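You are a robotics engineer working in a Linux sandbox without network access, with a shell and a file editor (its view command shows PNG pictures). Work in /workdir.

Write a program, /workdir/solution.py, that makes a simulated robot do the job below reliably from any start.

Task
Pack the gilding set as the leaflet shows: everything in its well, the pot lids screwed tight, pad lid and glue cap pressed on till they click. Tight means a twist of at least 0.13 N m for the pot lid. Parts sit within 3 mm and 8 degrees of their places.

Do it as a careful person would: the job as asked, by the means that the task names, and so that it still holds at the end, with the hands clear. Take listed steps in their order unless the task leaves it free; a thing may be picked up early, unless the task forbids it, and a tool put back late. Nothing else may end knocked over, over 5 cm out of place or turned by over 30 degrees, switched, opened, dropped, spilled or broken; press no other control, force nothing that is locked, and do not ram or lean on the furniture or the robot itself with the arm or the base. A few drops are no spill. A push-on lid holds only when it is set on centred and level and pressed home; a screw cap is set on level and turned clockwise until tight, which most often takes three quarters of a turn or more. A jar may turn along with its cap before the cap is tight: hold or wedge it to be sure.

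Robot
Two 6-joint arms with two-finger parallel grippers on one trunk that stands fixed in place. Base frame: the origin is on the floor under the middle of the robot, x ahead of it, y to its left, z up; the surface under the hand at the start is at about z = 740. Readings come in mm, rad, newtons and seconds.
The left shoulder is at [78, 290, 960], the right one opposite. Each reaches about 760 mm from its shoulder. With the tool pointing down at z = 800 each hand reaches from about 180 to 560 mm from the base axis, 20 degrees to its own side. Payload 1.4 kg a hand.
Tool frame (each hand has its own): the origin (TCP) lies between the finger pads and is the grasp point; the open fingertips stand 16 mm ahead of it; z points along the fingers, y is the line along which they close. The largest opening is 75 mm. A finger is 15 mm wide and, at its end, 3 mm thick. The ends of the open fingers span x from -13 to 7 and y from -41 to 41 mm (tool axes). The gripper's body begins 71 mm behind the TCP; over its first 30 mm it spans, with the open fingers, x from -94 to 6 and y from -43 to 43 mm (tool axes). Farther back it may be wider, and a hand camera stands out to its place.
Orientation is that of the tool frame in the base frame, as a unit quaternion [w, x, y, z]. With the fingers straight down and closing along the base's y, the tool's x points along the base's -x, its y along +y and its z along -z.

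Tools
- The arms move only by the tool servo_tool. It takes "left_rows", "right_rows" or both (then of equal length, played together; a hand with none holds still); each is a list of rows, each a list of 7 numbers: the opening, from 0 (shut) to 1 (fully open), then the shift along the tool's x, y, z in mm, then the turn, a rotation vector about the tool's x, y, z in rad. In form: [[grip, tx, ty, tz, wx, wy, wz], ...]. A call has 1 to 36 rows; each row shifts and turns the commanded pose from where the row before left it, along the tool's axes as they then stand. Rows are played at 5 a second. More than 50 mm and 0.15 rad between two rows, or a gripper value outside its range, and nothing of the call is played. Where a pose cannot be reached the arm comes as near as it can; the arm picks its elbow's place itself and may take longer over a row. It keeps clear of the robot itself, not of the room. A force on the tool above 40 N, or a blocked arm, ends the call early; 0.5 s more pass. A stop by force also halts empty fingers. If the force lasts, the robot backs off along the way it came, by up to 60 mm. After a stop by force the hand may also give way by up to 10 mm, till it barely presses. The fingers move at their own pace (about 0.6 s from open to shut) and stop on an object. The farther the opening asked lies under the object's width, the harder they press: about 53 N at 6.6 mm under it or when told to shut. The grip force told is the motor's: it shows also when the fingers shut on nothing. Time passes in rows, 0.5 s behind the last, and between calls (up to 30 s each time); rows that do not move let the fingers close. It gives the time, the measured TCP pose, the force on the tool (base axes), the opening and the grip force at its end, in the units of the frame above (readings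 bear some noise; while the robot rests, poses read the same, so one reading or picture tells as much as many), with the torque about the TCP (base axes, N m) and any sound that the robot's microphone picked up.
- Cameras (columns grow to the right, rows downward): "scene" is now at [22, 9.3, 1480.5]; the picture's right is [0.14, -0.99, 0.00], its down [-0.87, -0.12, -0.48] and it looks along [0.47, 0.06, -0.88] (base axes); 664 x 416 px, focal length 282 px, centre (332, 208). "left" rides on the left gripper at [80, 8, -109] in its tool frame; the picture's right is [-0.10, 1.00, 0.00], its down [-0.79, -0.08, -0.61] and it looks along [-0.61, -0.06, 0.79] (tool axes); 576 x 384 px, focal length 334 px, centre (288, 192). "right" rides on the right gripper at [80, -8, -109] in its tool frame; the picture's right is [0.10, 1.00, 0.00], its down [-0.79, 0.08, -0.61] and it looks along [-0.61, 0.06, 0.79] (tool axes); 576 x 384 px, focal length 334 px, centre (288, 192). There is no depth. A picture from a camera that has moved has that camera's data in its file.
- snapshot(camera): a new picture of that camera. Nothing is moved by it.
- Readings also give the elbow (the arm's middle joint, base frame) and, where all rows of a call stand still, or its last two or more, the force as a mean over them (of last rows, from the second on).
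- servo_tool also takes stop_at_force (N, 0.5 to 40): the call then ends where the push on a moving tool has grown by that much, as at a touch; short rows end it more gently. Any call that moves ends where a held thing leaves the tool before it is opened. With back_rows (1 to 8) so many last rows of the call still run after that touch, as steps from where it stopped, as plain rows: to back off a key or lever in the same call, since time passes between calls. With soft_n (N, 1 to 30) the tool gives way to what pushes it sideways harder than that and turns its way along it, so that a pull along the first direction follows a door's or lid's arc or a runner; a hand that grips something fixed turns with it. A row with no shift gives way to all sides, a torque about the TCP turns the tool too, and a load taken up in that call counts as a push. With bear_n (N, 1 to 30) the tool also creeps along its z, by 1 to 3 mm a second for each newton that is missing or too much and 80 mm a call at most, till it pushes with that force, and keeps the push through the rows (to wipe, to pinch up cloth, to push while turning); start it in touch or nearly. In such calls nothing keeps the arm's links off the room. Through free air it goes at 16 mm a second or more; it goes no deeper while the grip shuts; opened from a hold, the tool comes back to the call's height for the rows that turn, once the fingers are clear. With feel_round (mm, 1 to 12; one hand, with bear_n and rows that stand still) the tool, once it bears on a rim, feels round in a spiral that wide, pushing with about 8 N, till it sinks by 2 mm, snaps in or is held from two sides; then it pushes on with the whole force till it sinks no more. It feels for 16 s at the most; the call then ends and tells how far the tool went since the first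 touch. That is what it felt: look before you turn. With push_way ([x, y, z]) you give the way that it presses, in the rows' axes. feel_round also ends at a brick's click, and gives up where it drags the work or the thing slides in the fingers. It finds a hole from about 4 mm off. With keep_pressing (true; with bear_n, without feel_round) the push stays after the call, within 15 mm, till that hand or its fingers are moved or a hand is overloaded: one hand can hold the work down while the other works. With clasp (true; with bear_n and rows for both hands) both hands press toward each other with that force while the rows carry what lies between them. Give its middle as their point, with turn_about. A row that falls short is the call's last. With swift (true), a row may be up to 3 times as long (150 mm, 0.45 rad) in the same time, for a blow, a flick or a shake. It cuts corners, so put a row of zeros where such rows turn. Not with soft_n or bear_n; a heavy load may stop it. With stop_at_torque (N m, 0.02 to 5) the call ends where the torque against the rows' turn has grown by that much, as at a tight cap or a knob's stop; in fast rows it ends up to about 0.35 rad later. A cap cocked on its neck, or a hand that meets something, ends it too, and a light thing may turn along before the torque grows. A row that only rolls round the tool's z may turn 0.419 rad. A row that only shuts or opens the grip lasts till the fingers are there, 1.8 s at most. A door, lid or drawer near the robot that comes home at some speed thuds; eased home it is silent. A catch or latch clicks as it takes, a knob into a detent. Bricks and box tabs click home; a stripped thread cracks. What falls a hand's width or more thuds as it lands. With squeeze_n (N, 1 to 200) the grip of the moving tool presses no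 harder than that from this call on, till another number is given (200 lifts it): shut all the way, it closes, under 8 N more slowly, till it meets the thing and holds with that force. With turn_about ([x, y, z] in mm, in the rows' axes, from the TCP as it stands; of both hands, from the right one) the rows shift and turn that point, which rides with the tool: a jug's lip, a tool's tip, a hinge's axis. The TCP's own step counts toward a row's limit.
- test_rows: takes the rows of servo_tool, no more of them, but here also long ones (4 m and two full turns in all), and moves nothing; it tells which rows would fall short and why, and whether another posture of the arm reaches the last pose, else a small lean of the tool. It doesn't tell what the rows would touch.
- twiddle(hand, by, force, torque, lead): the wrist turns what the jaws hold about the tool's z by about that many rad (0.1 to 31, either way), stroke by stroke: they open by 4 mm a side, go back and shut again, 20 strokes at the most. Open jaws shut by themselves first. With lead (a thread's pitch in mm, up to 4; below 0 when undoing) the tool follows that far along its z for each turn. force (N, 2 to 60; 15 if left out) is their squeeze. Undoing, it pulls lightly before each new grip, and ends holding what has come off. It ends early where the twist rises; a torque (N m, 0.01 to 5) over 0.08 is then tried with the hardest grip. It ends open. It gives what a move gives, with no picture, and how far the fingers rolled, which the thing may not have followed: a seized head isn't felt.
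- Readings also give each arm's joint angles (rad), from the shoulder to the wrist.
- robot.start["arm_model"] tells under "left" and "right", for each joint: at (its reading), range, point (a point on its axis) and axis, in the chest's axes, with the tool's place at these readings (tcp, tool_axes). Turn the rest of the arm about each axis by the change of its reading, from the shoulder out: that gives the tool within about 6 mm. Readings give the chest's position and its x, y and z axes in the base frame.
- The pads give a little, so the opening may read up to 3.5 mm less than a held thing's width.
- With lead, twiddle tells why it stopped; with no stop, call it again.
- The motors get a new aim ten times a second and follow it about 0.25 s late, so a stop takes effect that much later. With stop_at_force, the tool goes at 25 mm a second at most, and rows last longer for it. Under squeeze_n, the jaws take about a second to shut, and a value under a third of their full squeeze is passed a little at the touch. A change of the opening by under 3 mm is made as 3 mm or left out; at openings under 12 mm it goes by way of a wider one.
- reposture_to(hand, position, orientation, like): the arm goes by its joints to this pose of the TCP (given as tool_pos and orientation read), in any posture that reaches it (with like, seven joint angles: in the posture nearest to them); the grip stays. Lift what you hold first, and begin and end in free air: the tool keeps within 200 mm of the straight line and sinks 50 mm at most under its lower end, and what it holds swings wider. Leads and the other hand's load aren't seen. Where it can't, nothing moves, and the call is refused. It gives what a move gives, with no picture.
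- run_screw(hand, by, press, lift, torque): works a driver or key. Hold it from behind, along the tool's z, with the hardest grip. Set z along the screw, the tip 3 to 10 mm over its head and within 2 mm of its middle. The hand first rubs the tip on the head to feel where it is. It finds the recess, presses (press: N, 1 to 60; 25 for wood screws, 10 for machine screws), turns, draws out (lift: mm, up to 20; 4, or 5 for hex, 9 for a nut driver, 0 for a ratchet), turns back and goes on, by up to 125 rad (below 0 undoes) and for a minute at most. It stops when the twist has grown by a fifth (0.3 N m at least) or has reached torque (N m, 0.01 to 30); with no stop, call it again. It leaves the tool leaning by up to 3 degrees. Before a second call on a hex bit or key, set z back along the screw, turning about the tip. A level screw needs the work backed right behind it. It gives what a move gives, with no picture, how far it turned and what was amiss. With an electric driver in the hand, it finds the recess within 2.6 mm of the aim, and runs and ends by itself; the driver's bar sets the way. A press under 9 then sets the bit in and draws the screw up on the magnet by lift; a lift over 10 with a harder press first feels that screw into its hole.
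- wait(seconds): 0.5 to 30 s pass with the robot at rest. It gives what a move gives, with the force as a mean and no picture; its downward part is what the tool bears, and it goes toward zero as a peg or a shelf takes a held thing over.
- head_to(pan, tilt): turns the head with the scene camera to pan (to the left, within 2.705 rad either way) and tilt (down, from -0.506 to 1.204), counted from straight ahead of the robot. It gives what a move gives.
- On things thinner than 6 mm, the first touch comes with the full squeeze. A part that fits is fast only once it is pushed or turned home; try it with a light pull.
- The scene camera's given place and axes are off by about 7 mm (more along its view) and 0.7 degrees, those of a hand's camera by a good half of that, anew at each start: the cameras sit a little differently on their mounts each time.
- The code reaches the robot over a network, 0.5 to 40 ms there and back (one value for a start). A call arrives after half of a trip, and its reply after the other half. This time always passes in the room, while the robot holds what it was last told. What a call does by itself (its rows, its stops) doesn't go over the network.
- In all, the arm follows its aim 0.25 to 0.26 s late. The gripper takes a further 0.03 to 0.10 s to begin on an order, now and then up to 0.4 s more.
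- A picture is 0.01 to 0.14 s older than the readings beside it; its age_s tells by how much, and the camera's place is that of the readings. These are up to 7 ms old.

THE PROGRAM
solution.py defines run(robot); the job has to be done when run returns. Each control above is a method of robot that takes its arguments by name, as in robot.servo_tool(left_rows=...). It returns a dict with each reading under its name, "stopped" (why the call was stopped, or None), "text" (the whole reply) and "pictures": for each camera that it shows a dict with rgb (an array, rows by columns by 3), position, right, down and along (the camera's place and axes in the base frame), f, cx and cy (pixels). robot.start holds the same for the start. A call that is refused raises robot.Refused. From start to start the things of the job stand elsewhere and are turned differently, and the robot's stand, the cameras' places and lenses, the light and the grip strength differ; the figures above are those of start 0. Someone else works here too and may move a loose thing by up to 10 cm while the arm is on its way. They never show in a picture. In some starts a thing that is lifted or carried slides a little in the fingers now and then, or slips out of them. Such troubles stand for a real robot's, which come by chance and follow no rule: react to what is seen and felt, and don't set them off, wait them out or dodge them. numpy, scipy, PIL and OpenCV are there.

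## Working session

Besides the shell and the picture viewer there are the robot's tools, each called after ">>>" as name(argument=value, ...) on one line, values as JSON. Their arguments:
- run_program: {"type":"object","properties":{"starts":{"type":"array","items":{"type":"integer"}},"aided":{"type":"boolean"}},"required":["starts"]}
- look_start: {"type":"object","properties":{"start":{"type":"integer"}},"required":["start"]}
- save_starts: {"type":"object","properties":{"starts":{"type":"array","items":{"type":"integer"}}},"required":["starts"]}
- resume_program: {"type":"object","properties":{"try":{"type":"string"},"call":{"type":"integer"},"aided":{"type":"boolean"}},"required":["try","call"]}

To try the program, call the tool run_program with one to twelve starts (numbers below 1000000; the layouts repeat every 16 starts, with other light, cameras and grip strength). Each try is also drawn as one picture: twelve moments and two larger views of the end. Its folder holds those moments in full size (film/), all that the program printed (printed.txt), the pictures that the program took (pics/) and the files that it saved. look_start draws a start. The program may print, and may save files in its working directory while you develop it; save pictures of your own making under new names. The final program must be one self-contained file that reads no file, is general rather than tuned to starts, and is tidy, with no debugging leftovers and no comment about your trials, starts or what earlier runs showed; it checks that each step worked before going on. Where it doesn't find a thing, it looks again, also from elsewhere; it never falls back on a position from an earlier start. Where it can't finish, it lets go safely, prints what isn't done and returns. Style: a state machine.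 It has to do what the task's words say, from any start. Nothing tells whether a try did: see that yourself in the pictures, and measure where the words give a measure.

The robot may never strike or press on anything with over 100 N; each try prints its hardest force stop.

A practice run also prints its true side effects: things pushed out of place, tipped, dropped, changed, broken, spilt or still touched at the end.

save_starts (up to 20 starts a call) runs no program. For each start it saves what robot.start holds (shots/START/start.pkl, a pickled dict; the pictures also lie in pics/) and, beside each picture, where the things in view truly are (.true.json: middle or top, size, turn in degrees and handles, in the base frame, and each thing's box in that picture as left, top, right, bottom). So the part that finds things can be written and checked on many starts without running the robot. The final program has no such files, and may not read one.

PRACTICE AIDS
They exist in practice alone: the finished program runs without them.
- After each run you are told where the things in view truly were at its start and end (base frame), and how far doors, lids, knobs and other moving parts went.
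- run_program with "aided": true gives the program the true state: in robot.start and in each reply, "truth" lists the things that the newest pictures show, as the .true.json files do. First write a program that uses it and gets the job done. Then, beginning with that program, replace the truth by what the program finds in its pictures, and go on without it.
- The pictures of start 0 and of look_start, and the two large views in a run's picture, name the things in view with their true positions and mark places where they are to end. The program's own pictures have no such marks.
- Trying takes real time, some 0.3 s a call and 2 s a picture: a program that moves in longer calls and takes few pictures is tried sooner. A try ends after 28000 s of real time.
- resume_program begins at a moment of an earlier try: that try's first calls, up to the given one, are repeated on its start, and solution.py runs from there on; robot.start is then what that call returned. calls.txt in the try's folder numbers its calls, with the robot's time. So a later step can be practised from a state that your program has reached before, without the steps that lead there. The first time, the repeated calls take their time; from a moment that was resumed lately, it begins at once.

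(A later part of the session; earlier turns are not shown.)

```bash
cd /workdir/src; cat p5_arm.py
```

```text
# ------------------------------------------------------------------------------------------------- the arms

FULL_OPENING = 75.0
NO_PUSH = np.zeros(6)
NO_LOAD = np.zeros((0, 3))
TRAY_COLOUR = np.array([135.0, 92.0, 167.0])
HAND_CORNERS = np.array([*itertools.product([-96, 7], [-55, 55], [-50, -66]), *itertools.product([-92, 7], [-44, 44], [-106]),
                         *itertools.product([100], [-26, 26], [-108, -135]), (0, -32, 16), (0, 32, 16), (-50, -45, -25), (-50, 45, -25),
                         *circle(36, -170, 4) + [-44, 0, 0]], float)
ARCHES = np.array([[0, -1.0, 0, 1.0, 0, 0], [0, 0, -1.0, 1.0, 0, 0]])  # the joints' ways of raising the hand without tilting it
HEADROOM = 12.0
MOST_LAG = np.array([16, 16, 20, 0.06, 0.06, 0.06])


class Mishap(Exception):
    """Something did not go as it should."""


def reach_margin(side, poses):
    """How far reported poses lie inside the arm's reach and ranges and off the robot's body; 1 is a safe distance."""
    joints = solve_joints(side, poses)
    inside = np.minimum(joints - JOINT_RANGE[:, 0], JOINT_RANGE[:, 1] - joints).min(-1)
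    corners = apply(poses, HAND_CORNERS)
    stand = (abs(corners) - STAND).max(-1).min(-1)
    mast = norm(corners[..., :2], axis=-1).min(-1)
    beside = apply(inv(link_frames(side, joints)[1]) @ poses, HAND_CORNERS)
    beside[..., 2] -= np.clip(beside[..., 2], 0, UPPER_ARM)
    upper_arm = norm(beside, axis=-1).min(-1)
    return np.min([inside / 0.07, (stand - 3) / 7, (mast - 80) / 10, (upper_arm - 60) / 12], axis=0)


def white_balance(view):
    return TRAY_COLOUR / np.median(view.rgb[bright_purple(view)], axis=0)


def heard_click(reply):
    return any(line.startswith("heard") and ("snap" in line or "click" in line) for line in reply["text"].splitlines())


def wrench(force=(0, 0, 0), torque=(0, 0, 0)):
    return np.array([*force, *torque], float)


class Arm:
    """One arm with its gripper and camera; all poses given to it are true poses in the world."""

    def __init__(self, robot, hand):
        self.robot, self.hand, self.side = robot, hand, SIDES[hand]
        self.errors = ArmErrors(self.side)
        self.mount = nominal_mount(self.side)
        self.balance = np.ones(3)
        self.play = np.zeros(6)   # on which side of its backlash each joint lies
        self.drift = np.zeros(6)  # what the latest look at the tray adds to the learnt errors
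        self.lag = np.zeros(6)    # by how much the joints trail their command in free air
        self.pushing = False
        self.clicked = False
        self.read(robot.start)
        self.command = self.reported
        self.grip = min(self.opening, FULL_OPENING)
        self.reported_mount = inv(self.reported) @ camera_pose(robot.start["pictures"][hand])

    def read(self, reply):
        w, x, y, z = reply[f"{self.hand}_orientation"]
        self.reported = frame(Rotation.from_quat([x, y, z, w]).as_matrix(), reply[f"{self.hand}_tool_pos"])
        self.opening = reply[f"{self.hand}_grip_width"]
        self.torque = np.array(reply[f"{self.hand}_wrist_torque"])

    @property
    def pose(self):
        return nudged(self.errors.true_pose(self.reported, self.play), self.drift)

    def to_reported(self, pose):
        return self.errors.reported_pose(nudged(pose, -self.drift), self.play)

    def margin(self, poses):
        return reach_margin(self.side, poses @ inv(self.errors.true_pose(poses)) @ poses)

    def joints(self, reported):
        return solve_joints(self.side, np.asarray(reported))

    def follow(self, commands, pace=45.0, rest=0, **options):
        """Plays rows through the commanded poses, `pace` mm a row at most."""
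        path = [self.command]
        for command in commands:
            path += between(path[-1], command, pace, min(pace / 120, 0.14))
        turns = np.diff(self.joints(path), axis=0)
        path += path[-1:] * rest
        steps = inv(path[:-1]) @ np.array(path[1:])
        grip = np.full(len(steps), self.grip / FULL_OPENING)
        rows = np.column_stack([grip, steps[:, :3, 3], rotation_vector(steps)]).round(6).tolist()
        before = self.joints(self.reported)
        for first in range(0, len(rows), 36):
            reply = self.robot.servo_tool(**{f"{self.hand}_rows": rows[first:first + 36]}, **options)
            self.clicked |= heard_click(reply)
            if reply["stopped"]:
                break
        self.read(reply)
        self.command = self.reported if reply["stopped"] else path[-1]
        turns[-1] += self.joints(self.reported) - before - turns.sum(0)
        for turn in turns:
            self.play = np.clip(self.play + turn / 0.002, -1, 1)
        if reply["stopped"]:
            raise Mishap(reply["stopped"])

    def straighten(self):
        """Puts the arm, in free air, back into its usual posture and its command in step with its pose."""
        joints = np.clip(self.joints(raised(self.reported, 15)), *(JOINT_RANGE + [0.1, -0.1]).T)
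        pose = link_frames(self.side, joints)[-1]
        x, y, z, w = Rotation.from_matrix(pose[:3, :3]).as_quat().tolist()
        self.read(self.robot.reposture_to(hand=self.hand, position=pose[:3, 3].tolist(), orientation=[w, x, y, z],
                                          like=np.insert(joints, 2, 0).tolist()))
        self.command, self.pushing = pose, False

    def note_lag(self):
        if not self.pushing:
            self.lag = self.joints(self.command) - self.joints(self.reported)

    def move(self, target, pace=15.0):
        """Goes straight to a pose through free air."""
        self.note_lag()
        self.push([(pose, NO_PUSH) for pose in between(self.pose, target, pace, min(pace / 120, 0.14))], pace=1.2 * pace)
        self.pushing = False

    def push(self, stages, point=(0, 0, 0), pace=10.0, rest=1, **options):
        """Goes through (pose, wrench) stages, bending the soft joints so that a point of the tool gives the wrench."""
        joints = np.clip(self.joints(self.to_reported(np.array([pose for pose, _ in stages]))), *JOINT_RANGE.T)
        bends = [joint_torques(self.side, angles, point, load) / JOINT_STIFFNESS for angles, (_, load) in zip(joints, stages)]
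        self.pushing = True
        self.follow(link_frames(self.side, joints + self.lag + bends)[-1], pace, rest, **options)

    def settle(self, target, tolerance=1.0, tries=4):
        """Corrects the tool's pose till it is near the target."""
        for _ in range(tries):
            error = gap(self.pose, target)
            if norm(error[:2]) < tolerance and abs(error[2]) < 1.5 * tolerance and norm(error[3:]) < 0.012 * tolerance:
                break
            self.move(nudged(self.pose, 0.8 * error), pace=8)
        if norm(gap(self.pose, target)[:3]) > tolerance + 6:
            raise Mishap("the hand does not get to its place")

    def outer_points(self, load):
        return np.vstack([hand_points(self.opening), hand_points(self.grip), load])

    def hover(self, pose, heights, load=NO_LOAD, least=10.0):
        """The lowest pose over a given one from which the hand can travel on."""
        poses = np.array([raised(pose, height) for height in np.arange(least, 130, 4)])
        return poses[np.argmax(clearance(widened(heights, 12), poses, self.outer_points(load)) > HEADROOM + 2)]

    def rise(self, heights, least, load=NO_LOAD):
        self.move(self.hover(self.pose, heights, load, least), pace=12)

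    def arch(self, start, end, heights, load):
        """Joint angles along a way that rises just enough to clear the height map, or None."""
        line, lifts, roomy = np.linspace(start, end, 60), np.arange(0, 0.65, 0.025), widened(heights, 12)
        limits, points = (JOINT_RANGE + [0.03, -0.03]).T, self.outer_points(load)
        for upward in ARCHES:
            poses = link_frames(self.side, np.clip(line[:, None] + lifts[:, None] * upward, *limits))[-1]
            free = (clearance(roomy, self.errors.true_pose(poses), points) > HEADROOM) & (reach_margin(self.side, poses) > 0.3)
            needed = maximum_filter1d(free.argmax(1), 9)
            lift = np.max(lifts[needed] - 0.012 * abs(np.arange(60) - np.arange(60)[:, None]), axis=1)
            top = np.clip(line + lift[:, None] * upward, *limits)
            joints = np.vstack([np.linspace(start, top[0], 20), top, np.linspace(top[-1], end, 20)])
            margins = reach_margin(self.side, link_frames(self.side, joints)[-1])
            if free[np.arange(60), needed].all() and margins.min() >= min(margins[0], margins[-1], 0.3) - 0.1:
                return joints
        return None

    def way(self, target, heights, load=NO_LOAD):
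        """Joint angles from here to a pose, clear of the height map with the hand and its load, or None."""
        start, end = self.joints([self.command, self.to_reported(target)])
        ways = [self.arch(start, end, heights, load)]
        if ways[0] is None:
            middle = [(start[0] + end[0]) / 2, 0.2, 1.6, 1.2, np.pi / 2, (start[5] + end[5]) / 2]
            ways = [self.arch(start, middle, heights, load), self.arch(middle, end, heights, load)]
        return None if any(way is None for way in ways) else np.vstack(ways)

    def travel(self, target, heights, load=NO_LOAD, pace=36.0):
        """Goes joint by joint to a pose, starting and stopping gently."""
        for _ in range(2):
            if norm(gap(self.command, self.reported) / MOST_LAG) > 1:
                self.straighten()
            self.drift, self.pushing = np.zeros(6), False
            joints = self.way(target, heights, load)
            if joints is None:
                raise Mishap("no clear way")
            path = link_frames(self.side, joints)[-1]
            steps = gap(path[:-1], path[1:])
            run = np.append(0, np.cumsum(np.maximum(norm(steps[:, :3], axis=1) / pace, norm(steps[:, 3:], axis=1) / 0.13)))
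            share = np.linspace(0, 1, int(1.3 * run[-1]) + 3)[1:]
            marks = run[-1] * (share - 0.3 * np.sin(2 * np.pi * share) / (2 * np.pi))
            self.follow(link_frames(self.side, np.column_stack([np.interp(marks, run, angles) for angles in joints.T]))[-1], rest=1)
            if norm(gap(self.pose, target)[:3]) < 22:
                return
        raise Mishap("the hand did not arrive")

    def set_grip(self, opening, squeeze=200):
        self.grip = float(np.clip(opening, 0, FULL_OPENING))
        self.follow([self.command], rest=3 if squeeze < 200 else 1, squeeze_n=squeeze)

    def snapshot(self):
        picture = self.robot.snapshot(camera=self.hand)["pictures"][self.hand]
        self.reported = camera_pose(picture) @ inv(self.reported_mount)
        self.last_picture = picture
        return picture

    def look(self):
        return self.view_of(self.snapshot())

    def view_of(self, picture):
        return View(picture, self.pose @ self.mount, self.balance, gripper_cover(picture, self.side, self.mount, self.opening))

    def usable(self, poses, heights):
        """Those of the poses that the hand can travel to."""
        poses = poses[clearance(widened(heights, 12), poses, hand_points(FULL_OPENING)) > HEADROOM + 4]
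        return poses[self.margin(poses) > 2]

    def viewpoints(self, target, distance, heights, dip=0.3):
        """Tool poses from which the camera sees a point `dip` beyond its picture's middle."""
        yaw, pitch, bank = np.meshgrid(np.radians(np.arange(-180, 180, 15)), np.radians(np.arange(-40, 31, 10)),
                                       np.radians([-15, 0, 15]))
        poses = spin(2, yaw.ravel()) @ spin(1, pitch.ravel()) @ spin(0, bank.ravel()) @ FINGERS_DOWN
        poses[:, :3, 3] = target - place_of(poses, place_of(self.mount, distance * unit(np.array([0, -dip, 1]))))
        return self.usable(poses, heights)

    def coverage(self, poses, points):
        """How well the camera would show each point from each tool pose, with the fingers shut (0 to 1)."""
        picture = self.last_picture
        free = (~gripper_cover(picture, self.side, self.mount, 0)).astype(np.float32)
        free = cv2.erode(free, np.ones((61, 61)), borderValue=0)
        cameras = poses @ self.mount
        local = apply(inv(cameras), points)
        pixels = local[..., :2] / np.maximum(local[..., 2:], 5) * picture["f"] + [picture["cx"], picture["cy"]]
        distance = norm(local, axis=-1)
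        slant = np.arccos((cameras[:, None, 2, 3] - points[:, 2]) / distance)
        shown = free[np.clip(pixels[..., 1], 0, free.shape[0] - 1).astype(int), np.clip(pixels[..., 0], 0, free.shape[1] - 1).astype(int)]
        return shown * ramp(distance, 500, 310) * (0.4 + 0.6 * ramp(slant, 0.25, 0.5)) * ramp(slant, 1.15, 0.9)
```

```bash
cd /workdir/src; cat p7_bench.py
```

```text
# ------------------------------------------------------------------------------------------------- the bench

TALLEST_PART = 66.0


class Bench:
    """What is known of the room and the parts, and the ways of looking at them."""

    def __init__(self, robot):
        self.robot = robot
        self.arms = [Arm(robot, hand) for hand in SIDES]
        self.unparked = list(self.arms)
        self.room = None
        self.parts = []
        self.random = np.random.default_rng(0)

    def heights(self, but=()):
        """The height map of the room and the parts; while parts are unknown, they may be anywhere."""
        if self.room is None:
            return np.full(MAP_SHAPE, BOARD_TOP + TALLEST_PART, np.float32)
        heights = self.room.heights.copy()
        for part in self.parts:
            if part not in but:
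                pile(heights, part.corners, part.corners[:, 2].max(), 1.5)
        return heights

    def blind_heights(self):
        return np.maximum(self.heights(), BOARD_TOP + TALLEST_PART)

    def use(self, arm):
        """Makes room for one arm, or for none, by parking the others."""
        for other in [other for other in self.unparked if other is not arm]:
            other.travel(shift(270, 480 * other.side, 1000) @ FINGERS_DOWN, self.heights())
            self.unparked.remove(other)
        self.unparked = [arm] if arm else []
        return arm

    def approach(self, arm, pose, opening):
        """Takes the empty hand to a pose, if it can at a height that clears any part wherever it may be."""
        self.use(arm).grip = opening
        arm.travel(pose, self.heights() if arm.way(pose, self.blind_heights()) is None else self.blind_heights())

    def find_room(self, pan, tilt):
        """Looks for the tray and the leaflet with the head's camera."""
        self.use(None)
        self.robot.head_to(pan=pan, tilt=tilt)
        picture = self.robot.snapshot(camera="scene")["pictures"]["scene"]
        view = View(picture, camera_pose(picture))
        seen = find_tray(view)
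        if seen is None:
            return False
        tray = upright(*seen[:2, 3], TRAY_TOP, heading(seen))
        leaflet = find_leaflet(View(picture, tray @ inv(seen) @ view.pose, white_balance(view)), tray)
        self.room = Room(tray, leaflet)
        return leaflet is not None

    def place_camera(self, arm, view, outline, reaches, spread, enough):
        """Corrects a view's pose by the fixed edges in it; tells whether enough of them were found."""
        tray = self.room.tray
        outline = in_sight(outline, tray, view, self.parts)
        fit = fit_pose([view], tray, lambda *_: outline, reaches, spread, pivot=place_of(inv(tray), arm.pose[:3, 3]))
        if fit.share < 0.6 or fit.count < enough:
            return False
        view.pose = tray @ inv(fit.pose) @ view.pose
        return True

    def calibrate(self, arm):
        """Measures the hand camera's mount, its colours and the arm's errors; returns the views of the tray."""
        heights = self.blind_heights() + 15
        poses = np.zeros((0, 4, 4))
        for distance in (255, 290, 330, 370):
            if len(poses) < 150:
                poses = np.concatenate([poses, *(arm.viewpoints(place_of(self.room.tray, (u, v, 0)), distance, heights + 10, 0.2)
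                                                 for u in (-70, 0, 70) for v in (-20, 30))])
        self.use(arm)
        joints = arm.joints(poses)
        order = [np.argmin(norm(joints - joints.mean(0), axis=1))]
        arm.travel(poses[order[0]], heights)
        shots = []
        for opening in (25, 50, FULL_OPENING):
            arm.set_grip(opening)
            shots.append((arm.snapshot(), arm.opening))
        arm.mount = measure_mount(arm.side, shots)
        arm.balance = white_balance(arm.view_of(shots[-1][0]))
        views = []
        while len(views) < 9 and len(order) < 15:
            arm.travel(poses[order[-1]], heights)
            view, rough = arm.look(), len(views) < 4
            if rough:
                view.pose = aim_at_tray(view, self.room.tray)
            reaches, spread = ((16, 10, 6, 3, 2, 1.5), [15] * 3 + [0.05] * 3) if rough else ((10, 6, 3, 2, 1.5), [3] * 3 + [0.01] * 3)
            if self.place_camera(arm, view, TRAY_OUTLINE, reaches, spread, 120):
                arm.errors.learn(arm.reported, arm.play, view.pose @ inv(arm.mount))
                views.append(view)
            order.append(np.argmax(norm((joints[:, None] - joints[order]) * [2, 2, 2, 1, 1, 0.6], axis=2).min(1)))
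        return views

    def label_colours(self, views):
        """The colour of the label at each pot's well."""
        labels = apply(self.room.tray, [(u + along, LABEL_ROW, 0) for u in POT_WELLS for along in (-7, 0, 7)])
        votes = np.array([sum(sample(view.maps[colour] * view.open, view.project(labels)) for view in views).reshape(4, 3).sum(1)
                          for colour in POT_COLOURS])
        order = max(itertools.permutations(range(4)), key=lambda order: votes[order, range(4)].sum())
        return [POT_COLOURS[index] for index in order]

    def look(self, arm, with_board=True):
        """A new view from a hand, its pose and the arm's corrected by the tray and the board."""
        view = arm.look()
        outline = TRAY_OUTLINE
        if with_board:
            outline = Outline.join([outline, board_outline(place_of(inv(self.room.tray), view.pose[:3, 3]))])
        view.placed = self.place_camera(arm, view, outline, (12, 6, 3, 2, 1.5), [2] * 3 + [0.007] * 3, 25 if with_board else 50)
        if view.placed:
            arm.drift = gap(arm.errors.true_pose(arm.reported, arm.play), view.pose @ inv(arm.mount))
        return view

    def missing_kinds(self, parts):
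        return [kind for name, kind in KINDS.items() if sum(part.kind is kind for part in parts) < COUNTS[name]]

    def survey(self, arm, points, most, on_tray):
        """Looks at some points of the table from several sides and returns the parts that it sights there anew."""
        heights = self.blind_heights()
        low, high = points.min(0) - [230, 170, 0], points.max(0) + [40, 170, 0]
        x, y, z, yaw, pitch, bank = self.random.uniform([*low[:2], 840, -2.6, -0.6, -0.3], [*high[:2], 1010, 2.6, 0.6, 0.3], (5000, 6)).T
        poses = spin(2, yaw) @ spin(1, pitch) @ spin(0, bank) @ FINGERS_DOWN
        poses[:, :3, 3] = np.column_stack([x, y, z])
        poses = self.use(arm).usable(poses, heights)
        coverage, need, sightings = arm.coverage(poses, points), np.ones(len(points)), []
        arm.set_grip(0)
        for _ in range(most if len(poses) else 0):
            best = np.argmax(coverage @ need)
            need *= 1 - 0.7 * coverage[best]
            arm.travel(poses[best], heights)
            known = self.parts + [sighting for sighting in sort_out(sightings, self.parts) if sighting.rating > CERTAIN]
            sightings += spot_parts(self.room, self.look(arm), self.missing_kinds(known), known,
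                                    lambda spot: on_tray or self.room.ground(spot) < TRAY_TOP)
            if not self.missing_kinds(self.parts + [sighting for sighting in sort_out(sightings, self.parts) if sighting.rating > CERTAIN]):
                break
        return sightings

    def table_points(self, arm):
        """Points over the half of the table that is on an arm's side."""
        points = np.array([place_of(self.room.board, (-arm.side * u, v, 0)) for u in range(-20, 500, 30) for v in range(-215, 260, 30)])
        return np.array([point for point in points if self.room.in_the_open(point, point + 500 * UP)])

    def go_and_see(self, part, slant, avoid=(), along=None):
        """Looks at a part from close by, at a slant, from a side not yet tried and along an axis if one is given."""
        heights, choices = self.heights(), []
        for arm, distance in itertools.product(self.arms, (185, 250)):
            poses = arm.viewpoints(part.middle, distance, heights, 0.25)
            eyes = (poses @ arm.mount)[:, :3, 3]
            ways = unit(eyes - part.middle)
            sight_lines = np.linspace(part.middle + 45 * ways, eyes, 20, axis=1)
            costs = (3 * abs(np.arccos(ways[:, 2]) - slant) + abs(poses[:, 2, 1]) + (distance > 200) + 0.4 * (arm not in self.unparked)
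                     + 2 * (clearance(widened(heights, 10), np.eye(4), sight_lines) < 12) + abs(part.middle[1] - 300 * arm.side) / 400
                     + sum(2.5 * ramp(ways @ way, 0.55, 1) for way in avoid))
            if along is not None:
                costs += 3 * (1 - abs(ways @ along))
            choices += zip(costs, itertools.repeat(arm), poses)
        if not choices:
            raise Mishap(f"the {part.kind.name} can't be looked at")
        _, arm, pose = min(choices, key=lambda choice: choice[0])
        self.approach(arm, pose, FULL_OPENING)
        return self.look(arm)

    def others(self, part):
        """The other parts, without that on which one sits or that sits on it."""
        return [other for other in self.parts if norm((other.middle - part.middle)[:2]) > 12]

    def follow_part(self, view, part, reach, freedom, pose=None):
        """Fits a known part to a new view, starting from its own pose or a given one."""
        part = part if pose is None else Part(part.kind, pose)
        floor = TRAY_TOP if self.room.ground(part.middle) == TRAY_TOP else 0
        near = [other for other in self.others(part) if norm(other.middle - part.middle) < 160]

        def unhidden(outline, pose):
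            outline = in_sight(outline, pose, view, near)
            return outline.where(~self.room.hides(apply(pose, outline.points), view.pose[:3, 3], floor))

        starts = [part.pose] + [shift(*offset) @ part.pose for offset in circle(0.6 * reach, corners=4 if reach > 3 else 0)]
        return max((sight(view, part.kind, pose, freedom, min(reach, 4), unhidden) for pose in starts),
                   key=lambda sighting: sighting.evidence)

    def find_again(self, view, part):
        """The best sighting of a part near its known place, or else anywhere in the view."""
        others = self.others(part)
        sightings = [weighed(self.room, self.follow_part(view, part, 6, freedom_of(part), part.pose @ turn))
                     for turn in quarter_turns(part.kind)]
        sightings += spot_parts(self.room, view, [part.kind], others, lambda spot: norm(spot - part.middle) < 170)
        sightings = [sighting for sighting in sightings if all(norm(sighting.middle - other.middle) > 20 for other in others)]
        if not sightings:
            return None
        best = max(sightings, key=lambda sighting: sighting.evidence)
        loose = weighed(self.room, self.follow_part(view, best, 3, LOOSE)) if best.rating < CERTAIN else best
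        best = max(best, loose, key=lambda sighting: sighting.evidence)
        return best if best.rating > PLAUSIBLE else None

    def locate(self, part):
        """Looks at a part from close by, from up to three sides; gives its best rating, or 0 if it is not there."""
        tried, best, best_view = [], None, None
        for _ in range(3):
            view = self.go_and_see(part, 0.6, tried)
            tried.append(view.way_from(part.middle))
            seen = self.find_again(view, part)
            if seen and (best is None or seen.rating > best.rating):
                best, best_view, part.pose = seen, view, seen.pose
            if best and best.rating > CLEAR and norm(view.project(part.middle) - view.centre) < 190:
                break
        if best and best.freedom != STIFF:
            self.triangulate(part, best_view)
        if best and part.kind.name == "cap" and lean(part.pose) > 1:
            self.find_mouth(part)
        return best.rating if best else 0.0

    def triangulate(self, part, view):
        """Betters the pose of a part that does not rest level by a look from another side."""
        views = [view, self.go_and_see(part, 0.7, [view.way_from(part.middle)])]
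        seen = self.follow_part(views[1], part, 6, SLOPING)
        if seen.rating > PLAUSIBLE:
            first, second = (np.eye(3) - 0.96 * np.outer(*[view.way_from(part.middle)] * 2) for view in views)
            start = shift(*np.linalg.solve(first + second, second @ (seen.middle - part.middle))) @ part.pose
            first, second = (self.follow_part(view, part, 2, AT_HEIGHT, start) for view in views)
            part.pose = nudged(first.pose, gap(first.pose, second.pose) * second.evidence / (first.evidence + second.evidence))

    def find_mouth(self, cap):
        """Looks at the ends of the lying cap, and turns its pose so that the hollow end is its underside."""
        end_over_end, tried, hollow = shift(z=cap.kind.size[2]) @ spin(0, np.pi), [], 0.0
        while len(tried) < (2 if abs(hollow) > 0.15 else 4):
            view = self.go_and_see(cap, 0.95, tried, cap.pose[:3, 2])
            tried.append(view.way_from(cap.middle))
            seen, facing = self.follow_part(view, cap, 4, freedom_of(cap)), tried[-1] @ cap.pose[:3, 2]
            if seen.rating > PLAUSIBLE:
                hollow -= facing * hollowness(view, seen.pose @ end_over_end if facing > 0 else seen.pose)
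        if hollow < 0:
            cap.pose = cap.pose @ end_over_end

    def keep_in_sight(self, arm, part, reach):
        """Corrects a part's pose across the hand's line of sight; tells whether it is still there, as far as can be seen."""
        view = self.look(arm)
        seen = self.follow_part(view, part, reach, STIFF)
        if seen.rating > PLAUSIBLE - 0.1:
            ray = view.way_from(seen.middle)
            part.pose = shift(*ray * (ray @ (part.middle - seen.middle))) @ seen.pose
            return True
        sight_line = np.linspace(part.middle, view.pose[:3, 3], 40)[4:]
        return sample(view.open, view.project(part.middle)) < 0.5 or clearance(widened(self.room.heights, 10), np.eye(4), sight_line) < 3

    def adopt(self, sightings):
        """Takes new sightings among the known parts; gives back those that a closer look leaves in doubt."""
        found = sort_out(sightings, self.parts)
        self.parts += found
        for sighting in found:
            if sighting.rating < CLEAR:
                sighting.rating = self.locate(sighting)
            if sighting.rating < CLEAR:
                self.parts.remove(sighting)
        return [sighting for sighting in found if sighting not in self.parts]

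    def find_missing(self, on_tray):
        doubtful = []
        for _ in range(3):
            sightings = []
            for arm in sorted(self.arms, key=lambda arm: arm not in self.unparked):
                if self.missing_kinds(self.parts + [seen for seen in sort_out(sightings, self.parts) if seen.rating > CERTAIN]):
                    sightings += self.survey(arm, self.table_points(arm), 7, on_tray)
            doubtful += self.adopt(sightings)
        self.parts += sort_out(doubtful, self.parts)

    def find_near(self, point):
        points = np.vstack([circle(radius, BOARD_TOP, 10) + point * [1, 1, 0] for radius in (15, 50, 85, 115)])
        doubtful = self.adopt(self.survey(max(self.arms, key=lambda arm: arm.side * point[1]), points, 4, True))
        self.parts += sort_out(doubtful, self.parts)

    def sits_at(self, view, part, goal):
        """Whether a view shows a part at its goal, in any turn that looks the same; None if it does not show it."""
        kind = part.kind
        goal = min(goal @ YAWS[::24 // kind.symmetry], key=lambda pose: norm(gap(pose, part.pose)[3:]))
        there, *turned_round = (self.follow_part(view, part, 1.5, STIFF, goal @ turn) for turn in quarter_turns(kind))
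        elsewhere = max((self.follow_part(view, part, 3, LOOSE, pose) for pose in (part.pose, raised(goal, 5), raised(goal, 11))),
                        key=lambda seen: seen.evidence)
        astray = norm(elsewhere.middle - place_of(goal, kind.middle)) > 4 or lean(elsewhere.pose) > 0.12
        rivals = [seen for seen in turned_round if seen.evidence > 1.05 * there.evidence]
        rivals += [elsewhere] if astray and elsewhere.rating > there.rating + 0.2 else []
        best = max(rivals or [there], key=lambda seen: seen.evidence)
        if best.rating < PLAUSIBLE + (0.07 if best is there else 0):
            return None
        part.pose = goal if best is there else best.pose
        return best is there

    def confirm(self, view, part, goal):
        """Whether a part is at its goal, or None; if the given view does not say so, it is looked at from other sides."""
        tried, verdicts = [], [self.sits_at(view, part, goal)]
        while not verdicts[-1] and len(verdicts) < 4 and verdicts.count(False) < 2:
            tried.append(view.way_from(part.middle))
            view = self.go_and_see(part, 0.7, tried)
            verdicts.append(self.sits_at(view, part, goal))
        return verdicts[-1] or (False if verdicts.count(False) > 1 else None)
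```

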